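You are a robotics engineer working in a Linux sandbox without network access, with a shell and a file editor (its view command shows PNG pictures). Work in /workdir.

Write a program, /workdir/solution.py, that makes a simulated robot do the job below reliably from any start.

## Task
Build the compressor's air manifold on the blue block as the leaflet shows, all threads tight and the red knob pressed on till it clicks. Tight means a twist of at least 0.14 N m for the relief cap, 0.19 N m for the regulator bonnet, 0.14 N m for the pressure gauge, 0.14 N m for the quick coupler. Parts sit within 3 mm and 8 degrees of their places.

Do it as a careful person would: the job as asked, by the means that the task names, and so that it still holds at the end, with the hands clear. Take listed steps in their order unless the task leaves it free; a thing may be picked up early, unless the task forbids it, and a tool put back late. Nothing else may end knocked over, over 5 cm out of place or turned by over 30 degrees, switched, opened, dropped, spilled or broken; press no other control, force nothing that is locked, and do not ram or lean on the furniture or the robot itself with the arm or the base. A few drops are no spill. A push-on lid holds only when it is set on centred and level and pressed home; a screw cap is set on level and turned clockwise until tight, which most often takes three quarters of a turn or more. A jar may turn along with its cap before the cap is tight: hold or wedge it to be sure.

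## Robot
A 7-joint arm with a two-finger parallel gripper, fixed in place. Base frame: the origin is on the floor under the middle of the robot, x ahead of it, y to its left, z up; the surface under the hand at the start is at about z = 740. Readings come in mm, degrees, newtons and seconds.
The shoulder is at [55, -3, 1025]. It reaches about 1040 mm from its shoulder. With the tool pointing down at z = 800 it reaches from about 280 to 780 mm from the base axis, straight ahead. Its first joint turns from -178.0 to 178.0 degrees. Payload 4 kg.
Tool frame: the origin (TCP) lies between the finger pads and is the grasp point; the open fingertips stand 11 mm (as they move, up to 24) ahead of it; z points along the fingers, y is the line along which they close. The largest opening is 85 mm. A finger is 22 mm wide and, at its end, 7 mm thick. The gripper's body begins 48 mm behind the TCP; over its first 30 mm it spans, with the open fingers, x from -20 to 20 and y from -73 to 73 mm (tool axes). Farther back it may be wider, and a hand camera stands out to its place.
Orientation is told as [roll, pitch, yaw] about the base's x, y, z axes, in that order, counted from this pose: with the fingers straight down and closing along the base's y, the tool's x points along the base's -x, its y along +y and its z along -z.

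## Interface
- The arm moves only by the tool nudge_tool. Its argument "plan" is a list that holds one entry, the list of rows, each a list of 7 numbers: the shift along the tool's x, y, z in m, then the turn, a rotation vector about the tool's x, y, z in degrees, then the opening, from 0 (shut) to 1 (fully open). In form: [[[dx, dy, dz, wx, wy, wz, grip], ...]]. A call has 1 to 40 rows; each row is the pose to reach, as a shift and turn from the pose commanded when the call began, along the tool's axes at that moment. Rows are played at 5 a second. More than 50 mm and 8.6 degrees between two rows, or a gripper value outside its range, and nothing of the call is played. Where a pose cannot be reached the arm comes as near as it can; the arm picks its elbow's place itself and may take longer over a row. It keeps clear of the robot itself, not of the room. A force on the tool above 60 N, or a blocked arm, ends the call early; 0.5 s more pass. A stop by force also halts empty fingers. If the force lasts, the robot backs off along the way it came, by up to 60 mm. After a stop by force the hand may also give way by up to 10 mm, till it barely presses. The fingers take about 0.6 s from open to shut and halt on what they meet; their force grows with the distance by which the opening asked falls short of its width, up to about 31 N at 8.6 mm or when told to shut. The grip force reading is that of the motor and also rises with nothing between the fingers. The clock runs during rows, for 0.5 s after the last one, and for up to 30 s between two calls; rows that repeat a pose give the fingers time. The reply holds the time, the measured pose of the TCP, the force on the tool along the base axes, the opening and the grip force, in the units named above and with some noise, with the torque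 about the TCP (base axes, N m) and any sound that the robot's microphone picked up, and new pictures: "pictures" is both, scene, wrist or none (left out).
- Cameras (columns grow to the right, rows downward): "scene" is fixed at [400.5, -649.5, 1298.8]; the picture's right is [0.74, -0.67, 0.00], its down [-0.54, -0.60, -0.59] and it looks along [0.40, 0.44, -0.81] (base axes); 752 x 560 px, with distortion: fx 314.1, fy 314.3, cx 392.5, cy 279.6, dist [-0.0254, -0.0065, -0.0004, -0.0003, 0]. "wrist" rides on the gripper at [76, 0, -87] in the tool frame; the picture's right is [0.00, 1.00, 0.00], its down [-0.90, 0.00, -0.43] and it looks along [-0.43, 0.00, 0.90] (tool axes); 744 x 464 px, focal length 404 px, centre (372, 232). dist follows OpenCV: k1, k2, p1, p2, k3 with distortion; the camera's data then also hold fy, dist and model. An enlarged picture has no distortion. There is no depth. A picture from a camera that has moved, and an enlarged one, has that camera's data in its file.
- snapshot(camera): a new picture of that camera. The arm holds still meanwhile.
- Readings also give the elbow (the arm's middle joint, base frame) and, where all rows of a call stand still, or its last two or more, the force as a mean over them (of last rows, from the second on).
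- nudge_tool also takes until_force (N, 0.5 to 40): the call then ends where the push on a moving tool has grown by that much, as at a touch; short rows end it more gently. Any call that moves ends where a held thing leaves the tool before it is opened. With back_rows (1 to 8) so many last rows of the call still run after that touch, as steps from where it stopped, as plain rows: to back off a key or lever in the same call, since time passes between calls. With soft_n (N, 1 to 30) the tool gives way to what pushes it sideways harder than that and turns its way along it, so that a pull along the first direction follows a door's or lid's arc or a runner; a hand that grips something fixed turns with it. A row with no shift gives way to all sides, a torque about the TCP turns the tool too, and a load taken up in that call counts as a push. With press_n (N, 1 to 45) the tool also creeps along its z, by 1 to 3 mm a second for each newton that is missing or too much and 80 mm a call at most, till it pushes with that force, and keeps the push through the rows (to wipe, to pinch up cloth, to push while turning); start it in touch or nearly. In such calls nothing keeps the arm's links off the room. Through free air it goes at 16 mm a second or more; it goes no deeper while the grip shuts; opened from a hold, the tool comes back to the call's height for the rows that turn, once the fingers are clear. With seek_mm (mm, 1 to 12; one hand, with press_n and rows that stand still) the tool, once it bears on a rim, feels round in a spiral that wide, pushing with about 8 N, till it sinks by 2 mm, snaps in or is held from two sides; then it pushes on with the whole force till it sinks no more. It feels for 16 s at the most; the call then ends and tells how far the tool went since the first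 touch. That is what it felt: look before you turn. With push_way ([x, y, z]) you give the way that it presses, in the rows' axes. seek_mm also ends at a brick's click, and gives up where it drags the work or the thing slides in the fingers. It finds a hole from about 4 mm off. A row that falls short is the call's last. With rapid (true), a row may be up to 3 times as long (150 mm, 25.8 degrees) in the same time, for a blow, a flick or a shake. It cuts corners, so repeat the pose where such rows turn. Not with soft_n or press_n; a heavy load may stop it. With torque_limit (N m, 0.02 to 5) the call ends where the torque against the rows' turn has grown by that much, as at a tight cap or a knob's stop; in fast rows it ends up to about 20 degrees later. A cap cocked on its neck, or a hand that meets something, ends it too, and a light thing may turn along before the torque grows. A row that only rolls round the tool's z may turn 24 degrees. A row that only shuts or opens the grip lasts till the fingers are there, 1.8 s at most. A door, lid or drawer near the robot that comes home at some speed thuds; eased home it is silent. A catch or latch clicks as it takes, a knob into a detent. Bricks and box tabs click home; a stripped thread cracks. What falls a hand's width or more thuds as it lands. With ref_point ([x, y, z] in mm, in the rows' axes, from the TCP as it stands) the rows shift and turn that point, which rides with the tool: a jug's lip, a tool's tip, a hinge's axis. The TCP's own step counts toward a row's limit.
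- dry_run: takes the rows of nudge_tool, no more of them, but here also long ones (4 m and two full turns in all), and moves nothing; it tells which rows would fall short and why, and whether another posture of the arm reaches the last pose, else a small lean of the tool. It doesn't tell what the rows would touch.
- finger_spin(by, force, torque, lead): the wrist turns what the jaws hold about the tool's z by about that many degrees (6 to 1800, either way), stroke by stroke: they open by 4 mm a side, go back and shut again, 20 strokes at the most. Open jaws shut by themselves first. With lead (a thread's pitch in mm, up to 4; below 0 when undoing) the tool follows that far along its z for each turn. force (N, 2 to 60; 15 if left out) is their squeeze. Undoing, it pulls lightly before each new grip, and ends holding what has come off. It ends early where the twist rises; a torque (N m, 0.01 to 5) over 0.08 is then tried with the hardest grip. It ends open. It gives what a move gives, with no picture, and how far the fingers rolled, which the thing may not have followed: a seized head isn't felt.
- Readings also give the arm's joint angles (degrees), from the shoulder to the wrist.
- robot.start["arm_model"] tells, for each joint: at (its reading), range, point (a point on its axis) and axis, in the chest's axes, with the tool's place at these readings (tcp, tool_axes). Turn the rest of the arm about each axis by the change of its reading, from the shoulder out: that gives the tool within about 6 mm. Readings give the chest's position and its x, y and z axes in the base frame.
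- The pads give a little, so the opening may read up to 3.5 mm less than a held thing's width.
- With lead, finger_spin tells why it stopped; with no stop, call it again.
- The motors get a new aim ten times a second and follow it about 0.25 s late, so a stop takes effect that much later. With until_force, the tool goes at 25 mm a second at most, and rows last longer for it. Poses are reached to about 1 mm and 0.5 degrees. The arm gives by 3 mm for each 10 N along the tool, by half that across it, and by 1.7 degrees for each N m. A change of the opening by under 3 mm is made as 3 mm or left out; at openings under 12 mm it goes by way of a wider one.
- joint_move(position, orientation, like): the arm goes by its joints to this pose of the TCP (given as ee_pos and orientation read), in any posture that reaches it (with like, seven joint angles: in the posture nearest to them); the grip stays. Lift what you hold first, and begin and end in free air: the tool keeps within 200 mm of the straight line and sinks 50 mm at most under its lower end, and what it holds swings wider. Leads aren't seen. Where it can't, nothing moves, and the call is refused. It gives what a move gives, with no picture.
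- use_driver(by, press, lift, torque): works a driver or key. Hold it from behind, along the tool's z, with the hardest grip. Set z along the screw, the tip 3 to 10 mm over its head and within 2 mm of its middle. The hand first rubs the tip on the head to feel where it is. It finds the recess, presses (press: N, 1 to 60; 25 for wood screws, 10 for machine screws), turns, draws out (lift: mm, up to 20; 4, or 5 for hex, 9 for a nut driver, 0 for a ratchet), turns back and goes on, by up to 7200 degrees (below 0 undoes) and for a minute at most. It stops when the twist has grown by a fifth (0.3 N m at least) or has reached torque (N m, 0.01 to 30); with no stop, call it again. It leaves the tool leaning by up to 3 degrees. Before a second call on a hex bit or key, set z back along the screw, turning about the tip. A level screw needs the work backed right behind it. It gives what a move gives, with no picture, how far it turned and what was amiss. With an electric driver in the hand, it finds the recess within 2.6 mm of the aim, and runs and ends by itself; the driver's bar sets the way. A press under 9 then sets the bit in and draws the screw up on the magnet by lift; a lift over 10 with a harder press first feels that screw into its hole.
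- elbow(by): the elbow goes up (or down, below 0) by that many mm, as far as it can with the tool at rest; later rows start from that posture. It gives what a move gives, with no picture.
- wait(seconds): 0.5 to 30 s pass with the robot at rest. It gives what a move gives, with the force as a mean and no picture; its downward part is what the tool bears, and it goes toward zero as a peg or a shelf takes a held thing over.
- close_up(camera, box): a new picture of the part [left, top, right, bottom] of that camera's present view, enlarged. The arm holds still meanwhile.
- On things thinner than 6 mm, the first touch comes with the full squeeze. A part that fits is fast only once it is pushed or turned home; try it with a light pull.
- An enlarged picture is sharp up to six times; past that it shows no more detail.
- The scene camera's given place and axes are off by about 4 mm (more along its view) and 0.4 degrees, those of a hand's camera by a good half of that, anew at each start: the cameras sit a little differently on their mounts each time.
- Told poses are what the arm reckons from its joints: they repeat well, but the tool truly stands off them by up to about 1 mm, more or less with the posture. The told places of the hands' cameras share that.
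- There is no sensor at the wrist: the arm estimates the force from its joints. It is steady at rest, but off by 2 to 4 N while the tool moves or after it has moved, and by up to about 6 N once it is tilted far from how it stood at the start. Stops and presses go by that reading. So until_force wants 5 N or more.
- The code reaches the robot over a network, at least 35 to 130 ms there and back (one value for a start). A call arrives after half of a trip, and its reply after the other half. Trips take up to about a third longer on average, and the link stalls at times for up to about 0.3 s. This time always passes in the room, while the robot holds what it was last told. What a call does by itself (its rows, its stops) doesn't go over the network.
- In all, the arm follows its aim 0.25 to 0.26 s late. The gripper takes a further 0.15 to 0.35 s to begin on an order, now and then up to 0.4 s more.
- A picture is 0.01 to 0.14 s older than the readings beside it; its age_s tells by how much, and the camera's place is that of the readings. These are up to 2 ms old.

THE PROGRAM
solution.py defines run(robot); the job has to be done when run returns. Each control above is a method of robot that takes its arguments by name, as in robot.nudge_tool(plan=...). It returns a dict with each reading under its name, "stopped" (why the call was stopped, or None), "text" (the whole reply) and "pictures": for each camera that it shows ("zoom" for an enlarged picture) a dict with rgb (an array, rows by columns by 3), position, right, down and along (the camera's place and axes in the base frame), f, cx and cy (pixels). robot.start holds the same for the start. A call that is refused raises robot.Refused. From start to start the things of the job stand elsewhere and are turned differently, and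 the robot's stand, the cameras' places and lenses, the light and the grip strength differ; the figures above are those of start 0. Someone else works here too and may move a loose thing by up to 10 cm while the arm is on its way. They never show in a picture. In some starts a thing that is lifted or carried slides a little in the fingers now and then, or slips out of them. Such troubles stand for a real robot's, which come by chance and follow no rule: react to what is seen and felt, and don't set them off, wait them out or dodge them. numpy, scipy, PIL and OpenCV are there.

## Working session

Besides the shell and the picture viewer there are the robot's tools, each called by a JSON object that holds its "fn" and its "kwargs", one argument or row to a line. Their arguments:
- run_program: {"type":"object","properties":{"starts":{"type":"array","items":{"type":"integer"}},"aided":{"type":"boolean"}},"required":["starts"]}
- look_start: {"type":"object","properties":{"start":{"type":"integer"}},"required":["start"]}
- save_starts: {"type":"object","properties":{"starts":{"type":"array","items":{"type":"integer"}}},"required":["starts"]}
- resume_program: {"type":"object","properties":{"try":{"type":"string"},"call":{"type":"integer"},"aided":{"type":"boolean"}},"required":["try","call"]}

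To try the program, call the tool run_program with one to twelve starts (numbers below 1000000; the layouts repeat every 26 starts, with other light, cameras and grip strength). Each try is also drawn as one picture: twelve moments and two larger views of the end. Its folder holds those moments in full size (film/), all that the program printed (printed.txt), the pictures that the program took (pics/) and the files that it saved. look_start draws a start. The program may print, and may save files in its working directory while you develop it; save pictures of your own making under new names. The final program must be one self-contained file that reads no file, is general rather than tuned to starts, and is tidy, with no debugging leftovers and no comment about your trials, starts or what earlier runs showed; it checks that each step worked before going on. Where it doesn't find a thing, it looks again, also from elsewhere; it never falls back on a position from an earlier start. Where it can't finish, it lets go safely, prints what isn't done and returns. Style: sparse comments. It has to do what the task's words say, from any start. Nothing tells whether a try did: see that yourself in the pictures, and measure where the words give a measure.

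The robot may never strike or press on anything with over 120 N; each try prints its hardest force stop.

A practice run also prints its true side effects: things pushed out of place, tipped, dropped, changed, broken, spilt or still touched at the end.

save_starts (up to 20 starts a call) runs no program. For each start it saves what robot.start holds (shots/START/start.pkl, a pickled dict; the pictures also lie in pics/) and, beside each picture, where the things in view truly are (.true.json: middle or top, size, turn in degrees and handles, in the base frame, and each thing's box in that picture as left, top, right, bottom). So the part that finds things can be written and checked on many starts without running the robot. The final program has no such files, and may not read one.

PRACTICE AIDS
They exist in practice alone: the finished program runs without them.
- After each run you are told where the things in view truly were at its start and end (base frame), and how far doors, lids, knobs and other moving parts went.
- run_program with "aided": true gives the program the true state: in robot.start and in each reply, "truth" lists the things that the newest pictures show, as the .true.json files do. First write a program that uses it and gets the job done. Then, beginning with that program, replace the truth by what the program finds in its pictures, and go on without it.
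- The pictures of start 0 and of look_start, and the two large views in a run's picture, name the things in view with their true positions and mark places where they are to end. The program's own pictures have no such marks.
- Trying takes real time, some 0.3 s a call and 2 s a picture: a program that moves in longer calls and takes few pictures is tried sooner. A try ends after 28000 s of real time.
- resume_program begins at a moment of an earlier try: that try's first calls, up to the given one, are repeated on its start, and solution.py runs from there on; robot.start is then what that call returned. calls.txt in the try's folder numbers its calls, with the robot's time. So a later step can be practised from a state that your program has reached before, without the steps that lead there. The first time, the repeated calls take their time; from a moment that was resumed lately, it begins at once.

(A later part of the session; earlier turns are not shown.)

```bash
cd /workdir && ls && wc -l src/*.py dev/*.py && cat build.sh
```

```text
__pycache__
build.sh
dev
pics
runs
shots
show_truth.py
solution.py
src
start0
    97 src/00_head.py
    55 src/05_hand.py
   221 src/10_view.py
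   142 src/15_parts.py
   301 src/20_world.py
   141 src/30_arm.py
   177 src/40_plan.py
   177 src/50_looking.py
   154 src/60_handling.py
   222 src/90_job.py
    67 dev/base0.py
    31 dev/collect.py
    12 dev/data.py
    64 dev/exp1.py
    35 dev/exp2.py
    35 dev/lib.py
    18 dev/m1.py
    39 dev/m2.py
    28 dev/m3.py
    18 dev/m4.py
    30 dev/meas.py
    10 dev/mont.py
    10 dev/t_block.py
    35 dev/t_col.py
    14 dev/t_dbg.py
    14 dev/t_find.py
    16 dev/t_fit0.py
     6 dev/t_lab.py
    18 dev/t_leaf.py
    12 dev/t_map.py
    10 dev/t_ov.py
    35 dev/t_plan.py
    11 dev/t_prof.py
    25 dev/t_rack.py
     8 dev/t_tab.py
    96 dev/trace.py
    10 dev/v_hand.py
    16 dev/v_rec.py
  2410 total
#!/bin/bash
# ./build.sh -> final (dev hooks stripped); ./build.sh dev/trace.py [...] -> with hooks and extras
cd /workdir
if [ -n "$1" ]; then cat src/*.py "$@" > solution.py
else cat src/*.py | python3 -c "
import sys,re
s=sys.stdin.read()
s=s.replace('    def note(self, *a, **k):\n        pass\n\n','')
s=re.sub(r'(?m)^ *self\.note\(.*\n','',s)
sys.stdout.write(s)" > solution.py; fi
python3 -m py_compile solution.py && wc -l solution.py && (python3 -m pyflakes solution.py 2>/dev/null; true)
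```

```bash
cd /workdir && cat src/00_head.py src/05_hand.py src/10_view.py src/15_parts.py
```

```text
"""Builds the air manifold: finds the block and the parts with the hand camera, then fits them in the leaflet's order."""
from functools import lru_cache

import cv2
import numpy as np
from scipy import ndimage
from scipy.spatial import ConvexHull
from scipy.spatial.transform import Rotation

# Lengths are in mm, angles in degrees, forces in N, torques in N m.
X, Y, Z = np.eye(3)
TOOL_DOWN = np.diag([-1.0, 1.0, -1.0])
CAMERA_AT = np.array([76.0, 0.0, -87.0])
CAMERA_ALONG = np.array([-0.43, 0.0, 0.903])
UPPER_ARM, FOREARM, WRIST = 420.8, 314.3, 309.5
TABLE_GUESS = 740.0

BLOCK_HALF = np.array([152.5, 30.0])
BLOCK_HEIGHT = 36.0
RIM_HEIGHT = 14.0
# Ports: place along the block, height and radius of the mouth's edge.
PORTS = {
    'outer': (-127.5, 0.0, 7.97),
    'inner': (-77.6, 0.0, 7.97),
    'gauge': (-17.6, 0.0, 6.28),
    'regulator': (58.4, RIM_HEIGHT, 19.65),
    'relief': (124.8, RIM_HEIGHT, 7.78),
}
TABLE, BRASS, RED, BLACK, WHITE, STEEL, WOOD, BLUE, KNOWN = range(9)


class Trouble(Exception):
    pass


def unit(v):
    v = np.asarray(v, float)
    return v / np.maximum(np.linalg.norm(v, axis=-1, keepdims=True), 1e-12)


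def norm(v):
    return np.linalg.norm(v, axis=-1)


def rotation(vector):
    return Rotation.from_rotvec(np.array(vector, float), degrees=True).as_matrix()


def rotation_vector(matrix):
    return Rotation.from_matrix(matrix).as_rotvec(degrees=True)


def angle_between(a, b):
    return np.degrees(np.arccos(np.clip((unit(a) * unit(b)).sum(-1), -1, 1)))


def wrap(angle):
    return (angle + 180) % 360 - 180


def dot(a, b):
    return (a * b).sum(-1)


def over(value, limit):
    return np.maximum(value - limit, 0)


def heading(yaw):
    yaw = np.radians(yaw)
    return np.stack([np.cos(yaw), np.sin(yaw), np.zeros_like(yaw)], -1)


def yaw_of(v):
    return np.degrees(np.arctan2(v[..., 1], v[..., 0]))


def frame_along(z, near_x=None):
    z = unit(z)
    if near_x is None or norm(np.cross(z, near_x)) < 1e-6:
        near_x = X if abs(z[0]) < 0.9 else Y
    x = unit(near_x - z * (z @ near_x))
    return np.column_stack([x, np.cross(z, x), z])


def tool_frame(yaw, pitch=0.0):
    return rotation(Z * yaw) @ TOOL_DOWN @ rotation(Y * pitch)


def lattice(*axes):
    return np.stack(np.meshgrid(*axes, indexing='ij'), -1).reshape(-1, len(axes))


def span(low, high, step):
    return np.linspace(low, high, max(2, int(np.ceil(abs(high - low) / step)) + 1))


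# ---------------------------------------------------------------- the gripper's shape

def tip_ahead(gap):
    return 10.2 + 57.15 * (np.sqrt(1 - ((gap / 2 - 5) / 57.15) ** 2) - 0.755)


def finger_bars(gap):
    """One finger's links as bars in the tool's yz plane: both ends, half thickness, half width along x."""
    y, z = gap / 2, tip_ahead(gap)
    knuckle = np.interp(gap, (0, 43, 85), (55, 61, 62)), np.interp(gap, (0, 43, 85), (-63, -75, -87))
    return [((y + 3.5, z - 3.5), (y + 3.5, z - 34), 3.5, 11.0),
            ((y + 9.5, z - 9.5), (y + 9.5, z - 40), 3.5, 7.5),
            ((y + 8, z - 45), (y + 25.5, z - 51), 6.5, 14.0),
            ((y + 7.5, z - 44), (13, -77), 6.0, 19.5),
            ((y + 25.5, z - 51), knuckle, 6.5, 14.0)]


def finger_links(gap, grow=0.0, step=1e3):
    """Points on each link of both fingers, in the tool frame."""
    links = []
    for start, end, thick, wide in finger_bars(gap):
        start, end = np.array([0, *start]), np.array([0, *end])
        along, length = unit(end - start), norm(end - start)
        thick, wide = thick + grow, wide + grow
        grid = lattice(span(-wide, wide, step), (-thick, thick), span(-thick, length + thick, step))
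        points = start + grid @ np.array([X, np.cross(along, X), along])
        links += [points, points * [1, -1, 1]]
    return links



def box_faces(spans, step):
    points = lattice(*(span(low, high, step) for low, high in spans))
    return points[((points == points.min(0)) | (points == points.max(0))).any(1)]


@lru_cache(maxsize=None)
def hand_cloud(gap):
    """Points on the hand and wrist in the tool frame, and the room that each needs."""
    links = finger_links(gap, step=4.5)
    boxes = [((-15, 15), (-24, 24), (-70, -49)), ((-20, 20), (-42, 42), (-102, -72)), ((-55, -33), (-18, 18), (-118, -84)),
             ((38, 97), (-22, 22), (-118, -83)), ((38, 78), (-44, 44), (-166, -138))]
    groups = [(np.vstack(links[:4]), 0.8), (np.vstack(links[4:]), 2.5), (box_faces(boxes[0], 5), 2.5)]
    groups += [(box_faces(box, 9), 5.0) for box in boxes[1:]]
    groups += [(circle(Z * z, 40, 24)[0], 6.0) for z in span(-95, -165, 12)]
    groups += [(circle(Z * z, 50, 20)[0], 12.0) for z in span(-185, -WRIST - 50, 20)]
    return np.vstack([points for points, _ in groups]), np.concatenate([np.full(len(points), need) for points, need in groups])


def fingertip_cloud(gap):
    z = tip_ahead(gap)
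    half = np.vstack([lattice(span(-11, 11, 7.5), (gap / 2, gap / 2 + 7), (z, z - 14)),
                      lattice((-7.5, 0, 7.5), (gap / 2 + 13,), (z - 6, z - 20))])
    return np.vstack([half, half * [1, -1, 1]])

# ---------------------------------------------------------------- pictures

class View:
    """A picture with its camera; mount is the hand camera's error (shift and turn in its own axes)."""

    def __init__(self, picture, mount=np.zeros(6), gap=None):
        self.f, self.cx, self.cy = picture['f'], picture['cx'], picture['cy']
        self.rgb = np.ascontiguousarray(picture['rgb'][..., :3])
        if picture.get('dist') is not None:
            lens = np.array([[self.f, 0, self.cx], [0, picture.get('fy', self.f), self.cy], [0, 0, 1]])
            self.rgb = cv2.undistort(self.rgb, lens, np.array(picture['dist'], float))
        self.height, self.width = self.rgb.shape[:2]
        self.told_at = np.array(picture['position'], float)
        axes = np.column_stack([picture['right'], picture['down'], picture['along']])
        self.told_axes = Rotation.from_matrix(axes).as_matrix()
        self.set_mount(mount)
        self.tone = cv2.GaussianBlur(self.rgb.astype(np.float32), (0, 0), 0.8)
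        self.free = np.ones((self.height, self.width), bool)
        if gap is not None:
            self.mask_fingers(gap)

    def set_mount(self, mount):
        self.at = self.told_at + self.told_axes @ mount[:3]
        self.axes = self.told_axes @ rotation(mount[3:])

    def mask_fingers(self, gap):
        along = unit(CAMERA_ALONG)
        tool = self.told_axes @ np.array([Y, np.cross(along, Y), along])
        tcp = self.told_at - tool @ CAMERA_AT
        mask = np.zeros((self.height, self.width), np.uint8)
        for link in finger_links(gap, grow=0.4):
            self.cover(mask, tcp + link @ tool.T)
        self.free = mask == 0

    def project(self, points):
        local = (points - self.at) @ self.axes
        return local[..., :2] / np.maximum(local[..., 2:], 1.0) * self.f + [self.cx, self.cy]

    def scale(self, point):
        return self.f / np.maximum((point - self.at) @ self.axes[:, 2], 1.0)

    def on_level(self, pixels, z):
        flat = (np.asarray(pixels, float) - [self.cx, self.cy]) / self.f
        rays = np.concatenate([flat, np.ones_like(flat[..., :1])], -1) @ self.axes.T
        return self.at + rays * ((z - self.at[2]) / np.minimum(rays[..., 2:], -1e-3))

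    def lookup(self, pixels):
        """Rows, columns and whether the pixels are in sight."""
        u, v = np.rint(pixels[..., 0]).astype(int), np.rint(pixels[..., 1]).astype(int)
        inside = (u >= 1) & (u < self.width - 1) & (v >= 1) & (v < self.height - 1)
        u, v = np.clip(u, 0, self.width - 1), np.clip(v, 0, self.height - 1)
        return v, u, inside & self.free[v, u]

    def shades(self):
        """Redness, blueness and lightness on a logarithmic scale."""
        logs = np.log(self.tone + 6)
        return np.dstack([logs[..., 0] - logs[..., 1], logs[..., 2] - logs[..., 1], logs.max(-1)])

    def colours(self, table):
        """Each pixel's material, judged against the table's shade."""
        shades = self.shades()
        like_table = self.free & (abs(shades[..., :2] - table[:2]).max(-1) < 0.06)
        if like_table.mean() > 0.1:
            table = np.median(shades[like_table][::7], 0)
        red, blue, light = cv2.split(shades - table)
        tests = [(~self.free, KNOWN), ((red > 0.45) & (blue > -0.22), RED),
                 ((red > 0.03) & (blue < -0.12 - 0.85 * red), BRASS), ((blue > 0.15) & (red < -0.05), BLUE),
                 (red - blue > 0.21, WOOD), (self.tone[..., 0] > 245, WHITE), (red + blue < 0.1, TABLE),
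                 (light < -0.5, BLACK), (light > 0.3, WHITE)]
        return np.select(*zip(*tests), STEEL).astype(np.uint8)

    def cover(self, mask, points, value=1):
        """Fills the outline of a convex cloud of points."""
        points = points[(points - self.at) @ self.axes[:, 2] > 20]
        if len(points) > 2:
            cv2.fillConvexPoly(mask, cv2.convexHull(self.project(points).round().astype(np.int32)), value)

    def find_edges(self, points, tangents, reach):
        """The strongest edge near each model point: its offset in mm, its strength and the offset's gradient."""
        pixels = self.project(points)
        along = unit(self.project(points + 0.05 * tangents) - pixels)
        normal = np.column_stack([-along[:, 1], along[:, 0]])
        scale = self.scale(points)
        reach = max(reach * np.median(scale), 1.5)
        steps = np.arange(-np.ceil(reach) - 2, np.ceil(reach) + 2.1, 0.5)
        line = pixels[:, None] + normal[:, None] * steps[:, None]
        profile = 0
        for side in (-1.5, 0.0, 1.5):
            at = (line + side * along[:, None]).astype(np.float32)
            profile = profile + cv2.remap(self.tone, at[..., 0], at[..., 1], cv2.INTER_LINEAR) / 3
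        change = profile[:, 2:] - profile[:, :-2]
        grey = change.mean(-1, keepdims=True)
        slope = np.sqrt(grey[..., 0] ** 2 + 3 * ((change - grey) ** 2).sum(-1))
        slope = slope * self.lookup(line[:, 1:-1])[2]
        left, mid, right = slope[:, :-2], slope[:, 1:-1], slope[:, 2:]
        steps = steps[2:-2]
        merit = np.sqrt(mid) * np.exp(-0.5 * (steps / reach) ** 2) * (mid >= left) * (mid > right) * (left * right > 0)
        rows, best = np.arange(len(points)), merit.argmax(1)
        a, b, c = left[rows, best], mid[rows, best], right[rows, best]
        offset = steps[best] + 0.25 * (a - c) / np.minimum(a - 2 * b + c, -1e-6)
        found = (merit[rows, best] > 0) & self.lookup(pixels)[2]
        flat = (pixels - [self.cx, self.cy]) / self.f
        gradient = np.column_stack([normal, -(normal * flat).sum(1)]) @ self.axes.T
        return np.where(found, offset / scale, 0.0), b * found, gradient


def table_shade(views):
    """The commonest shade in the views."""
    shades = np.vstack([view.shades()[view.free][::11] for view in views])
    shade = np.median(shades, 0)
    for _ in range(5):
        shade = np.median(shades[abs(shades[:, :2] - shade[:2]).max(1) < 0.06], 0)
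    return shade


def circle(centre, radius, count=48):
    angles = np.arange(count) * 360.0 / count
    return centre + radius * heading(angles), heading(angles + 90)


def robust_solve(jacobian, offset, weight, reach, prior, pull):
    """Reweighted least squares step with a Gaussian prior."""
    step = np.zeros(jacobian.shape[1])
    for _ in range(5):
        w = weight / (1 + ((offset - jacobian @ step) / (0.4 * reach)) ** 2) ** 2
        step = np.linalg.solve((jacobian * w[:, None]).T @ jacobian + prior, (jacobian.T * w) @ offset + prior @ pull)
    return step


# ---------------------------------------------------------------- the block

class Block:
    """Middle of the top face, and the heading from the couplers' end to the relief valve's."""

    def __init__(self, centre, yaw):
        self.centre, self.yaw = np.array(centre, float), yaw

    @property
    def axes(self):
        return rotation(Z * self.yaw)

    @property
    def table(self):
        return self.centre[2] - BLOCK_HEIGHT

    def place(self, local):
        return self.centre + np.asarray(local, float) @ self.axes.T

    def port(self, name):
        return self.place(X * PORTS[name][0])

    def edges(self):
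        pieces = [circle(np.array([along, 0, height]), radius) for along, height, radius in PORTS.values()]
        for side in (-1, 1):
            for run, across, k in ((X, Y, 0), (Y, X, 1)):
                steps = span(2 - BLOCK_HALF[k], BLOCK_HALF[k] - 2, 2.0)[:, None]
                pieces.append((steps * run + side * BLOCK_HALF[1 - k] * across, np.tile(run, (len(steps), 1))))
        points, tangents = (np.vstack(p) for p in zip(*pieces))
        return self.place(points), tangents @ self.axes.T


def blue_mask(rgb):
    r, g, b = cv2.split(cv2.GaussianBlur(rgb.astype(np.float32), (0, 0), 1.0))
    return (b > 1.3 * r + 8) & (b > 1.08 * g)


def spot_block(view):
    """A first guess of the block from a picture that shows all of it."""
    level = TABLE_GUESS + BLOCK_HEIGHT
    blue = blue_mask(view.rgb)
    labels, count = ndimage.label(ndimage.binary_opening(blue))
    best, best_miss = None, 45.0
    for index in np.nonzero(np.bincount(labels.ravel())[1:] > 150)[0] + 1:
        pixels = np.argwhere(labels == index)[:, ::-1]
        flat = view.on_level(pixels, level)[:, :2].astype(np.float32)
        corners = cv2.boxPoints(cv2.minAreaRect(flat))
        length, width = sorted((corners[1] - corners[0], corners[2] - corners[1]), key=norm, reverse=True)
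        middle = np.append(corners.mean(0), level)
        # The sides show too and shift the outline toward the camera.
        skirt = (middle - view.at) * BLOCK_HEIGHT / (view.at[2] - level + BLOCK_HEIGHT) * [1, 1, 0]
        miss = sum(abs(norm(side) - 2 * half - abs(unit(side) @ skirt[:2]))
                   for side, half in ((length, BLOCK_HALF[0]), (width, BLOCK_HALF[1])))
        if miss < best_miss:
            best, best_miss = Block(middle + skirt / 2, float(yaw_of(length))), miss
    if best is not None:
        cups = [circle(best.place([side * PORTS['regulator'][0], 0, 8]), 13)[0] for side in (1, -1)]
        covered = [blue[view.lookup(view.project(cup))[:2]].mean() for cup in cups]
        best.yaw += 180 * (covered[0] > covered[1])
    return best


def fit_block(block, views, mount, reaches, slack=(30, 30, 3, 10), mount_slack=(1e-3, 1e-3), hidden=None):
    """Fits the block, and the camera's mount with it, to the edges; gives the share of edges that agree."""
    block, mount = Block(block.centre, block.yaw), np.array(mount, float)
    prior = np.diag(1 / np.concatenate([slack, np.repeat(mount_slack, 3)]) ** 2)
    moved = np.zeros(10)
    for reach in reaches:
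        points, tangents = block.edges()
        rows = []
        for view in views:
            view.set_mount(mount)
            offset, strength, gradient = view.find_edges(points, tangents, reach)
            turn = np.radians(np.cross(points - block.centre, gradient)[:, 2])
            swing = np.radians(np.cross(points - view.at, gradient))
            weight = strength / (strength + 6) * min(1.0, view.scale(block.centre) / 3)
            seen = view.lookup(view.project(points))[2]
            if hidden is not None:
                seen &= ~hidden(view.at, points)
            rows.append(np.column_stack([gradient, turn, -gradient @ view.axes, -swing @ view.axes, offset, weight])[seen])
        rows = np.vstack(rows)
        step = robust_solve(rows[:, :10], rows[:, 10], rows[:, 11], reach, prior, -moved)
        moved += step
        block.centre += step[:3]
        block.yaw += step[3]
        mount += step[4:]
    for view in views:
        view.set_mount(mount)
    agree = (abs(rows[:, 10] - rows[:, :10] @ step) < 0.5) & (rows[:, 11] > 0.1)
    return block, mount, agree.mean() if len(rows) > 60 else 0.0



# ---------------------------------------------------------------- the parts

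class Kind:
    """A turned shape, the way up that it is fitted, from the foot: each step's top, radius and colour.

    hold is the step to grip, tips the height at which the fingers end when it is fitted, tilts the ways it can lie.
    """

    def __init__(self, name, steps, hold=0, tips=0.0, tilts=(90.0,)):
        self.name, self.hold, self.tips, self.tilts = name, hold, tips, tilts
        self.tops, self.radii, self.colours = (np.array(column) for column in zip(*steps))
        self.bottoms = np.append(0.0, self.tops[:-1])
        self.length, self.radius, self.width = self.tops[-1], self.radii.max(), 2 * self.radii[hold]
        self.reach = np.hypot(self.length / 2, self.radius)

    def rest_height(self, axis):
        """Height of the middle over the surface that the part rests on."""
        ends = np.stack([self.bottoms, self.tops]) - self.length / 2
        return (self.radii * np.sqrt(max(0.0, 1 - axis[2] ** 2)) - ends * axis[2]).max()


POPPET = Kind('relief poppet', [(3, 6.0, BLACK), (18, 6.0, RED), (26, 3.5, RED)], hold=1, tips=12)
SMALL_SPRING = Kind('small spring', [(24, 6.3, STEEL)], hold=0, tips=11)
CAP = Kind('relief cap', [(18, 14.1, BRASS), (50, 11.75, BRASS)], hold=1, tips=26, tilts=(94.2,))
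PIN = Kind('valve pin', [(17, 4.5, BRASS), (20, 8.3, BLACK), (30.2, 8.3, BRASS), (31, 7.8, BRASS)], hold=2, tips=24)
PISTON = Kind('regulator piston', [(24, 18, WHITE), (32, 6.9, WHITE)], hold=0, tips=15, tilts=(90, 144.2))
LARGE_SPRING = Kind('large spring', [(32, 10.3, BRASS)], hold=0, tips=15)
BONNET = Kind('regulator bonnet', [(29, 26, BLACK), (34, 25, BLACK), (62.6, 15.8, BLACK), (75, 5, STEEL)],
              hold=2, tips=42, tilts=(107.7, 90))
KNOB = Kind('regulator knob', [(20, 18.8, RED), (24, 19.0, RED), (25, 18.1, RED)], hold=0, tips=7)
GAUGE = Kind('pressure gauge', [(10, 4.9, BRASS), (18, 7.5, BRASS), (39.4, 21, STEEL), (40, 20.4, WHITE)],
             hold=2, tips=21, tilts=(90, 48.2))
COUPLER = Kind('quick coupler', [(10, 6.25, BRASS), (20, 10.9, BRASS), (26, 9.25, BRASS), (48, 12.5, STEEL)], hold=3, tips=28)
KINDS = (POPPET, SMALL_SPRING, CAP, PIN, PISTON, LARGE_SPRING, BONNET, KNOB, GAUGE, COUPLER, COUPLER)


class Part:
    def __init__(self, kind, middle, axis):
        self.kind, self.middle, self.axis = kind, np.array(middle, float), unit(axis)
        self.reach = kind.reach

    @classmethod
    def standing(cls, kind, foot):
        return cls(kind, foot + Z * kind.length / 2, Z)

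    @classmethod
    def resting(cls, kind, spot, axis):
        return cls(kind, spot + Z * kind.rest_height(axis), axis)

    def at(self, height):
        return self.middle + self.axis * (height - self.kind.length / 2)

    @property
    def foot(self):
        return self.at(0.0)

    @property
    def tilt(self):
        return angle_between(self.axis, Z)

    def seen_from(self, at, frame):
        return Part(self.kind, (self.middle - at) @ frame, self.axis @ frame)

    def carried_to(self, at, frame):
        return Part(self.kind, at + frame @ self.middle, frame @ self.axis)

    def distance(self, points):
        shift = points - self.foot
        height = shift @ self.axis
        radius = np.sqrt(np.maximum((shift * shift).sum(-1) - height ** 2, 0))
        kind = self.kind
        out = radius[..., None] - kind.radii
        past = np.maximum(kind.bottoms - height[..., None], height[..., None] - kind.tops)
        return (np.hypot(np.maximum(out, 0), np.maximum(past, 0)) + np.minimum(np.maximum(out, past), 0)).min(-1)

    def pierce(self, eye, points, shrink=0.0):
        """Where the rays from the eye through the points (at 1) enter each step; infinite where they miss it."""
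        frame, kind = frame_along(self.axis), self.kind
        start, rays = (eye - self.foot) @ frame, (points - eye) @ frame
        a = (rays[:, :2] ** 2).sum(1, keepdims=True) + 1e-9
        b = rays[:, :2] @ start[:2, None]
        root = b * b - a * (start[:2] @ start[:2] - (kind.radii - shrink) ** 2)
        wide = np.sqrt(np.maximum(root, 0))
        rise = np.where(abs(rays[:, 2:]) < 1e-9, 1e-9, rays[:, 2:])
        low, high = (kind.bottoms + shrink - start[2]) / rise, (kind.tops - shrink - start[2]) / rise
        enter = np.maximum((-b - wide) / a, np.minimum(low, high))
        leave = np.minimum((-b + wide) / a, np.maximum(low, high))
        return np.where((root > 0) & (enter < leave), enter, np.inf)

    def hides(self, eye, points, shrink=0.3):
        return self.pierce(eye, points, shrink).min(1) < 1

    def clouds(self, grow=0.0):
        """Points on both rims of each step."""
        frame, kind = frame_along(self.axis), self.kind
        return [self.foot + np.vstack([circle(Z * z, radius + grow, 16)[0] for z in (bottom - grow, top + grow)]) @ frame.T
                for bottom, top, radius in zip(kind.bottoms, kind.tops, kind.radii)]

    def edges(self, eye, bevel=0.3):
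        """Points and tangents on the outline and the rims that can be seen from the eye."""
        frame, kind = frame_along(self.axis, eye - self.middle), self.kind
        away = ((eye - self.foot) @ frame)[0]
        pieces = []
        for bottom, top, radius in zip(kind.bottoms, kind.tops, kind.radii):
            pieces += [circle(Z * z, radius - bevel, int(5 * radius)) for z in (bottom + bevel, top - bevel)]
            if away > 2 * radius:
                heights = span(bottom + 1, top - 1, 1.0)[:, None] * Z
                for side in (-1, 1):
                    rim = radius * heading(side * np.degrees(np.arccos(radius / away)))
                    pieces.append((rim + heights, np.tile(Z, (len(heights), 1))))
        points, tangents = (np.vstack(p) @ frame.T for p in zip(*pieces))
        points = points + self.foot
        seen = self.pierce(eye, points, bevel + 0.03).min(1) > 1
        return points[seen], tangents[seen]


def fit_part(part, views, reaches, slack, frame=np.eye(3), hidden=None):
    """Fits a part to the edges; slack is how far it may shift along and turn about the frame's axes."""
    prior = np.diag(1 / np.array(slack, float) ** 2)
    moved = np.zeros(6)
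    for reach in reaches:
        rows = []
        for view in views:
            points, tangents = part.edges(view.at)
            seen = view.lookup(view.project(points))[2]
            if hidden is not None:
                seen &= ~hidden(view.at, points)
            if seen.sum() > 5:
                offset, strength, gradient = view.find_edges(points[seen], tangents[seen], reach)
                turn = np.radians(np.cross(points[seen] - part.middle, gradient))
                weight = strength / (strength + 4) * min(1.0, view.scale(part.middle) / 3)
                rows.append(np.column_stack([gradient @ frame, turn @ frame, offset, weight]))
        if not rows:
            return part, 0.0
        rows = np.vstack(rows)
        step = robust_solve(rows[:, :6], rows[:, 6], rows[:, 7], reach, prior, -moved)
        moved += step
        part = Part(part.kind, part.middle + frame @ step[:3], rotation(frame @ step[3:]) @ part.axis)
    agree = (abs(rows[:, 6] - rows[:, :6] @ step) < 0.45) & (rows[:, 7] > 0.3 * rows[:, 7].max())
    return part, agree.mean()
```

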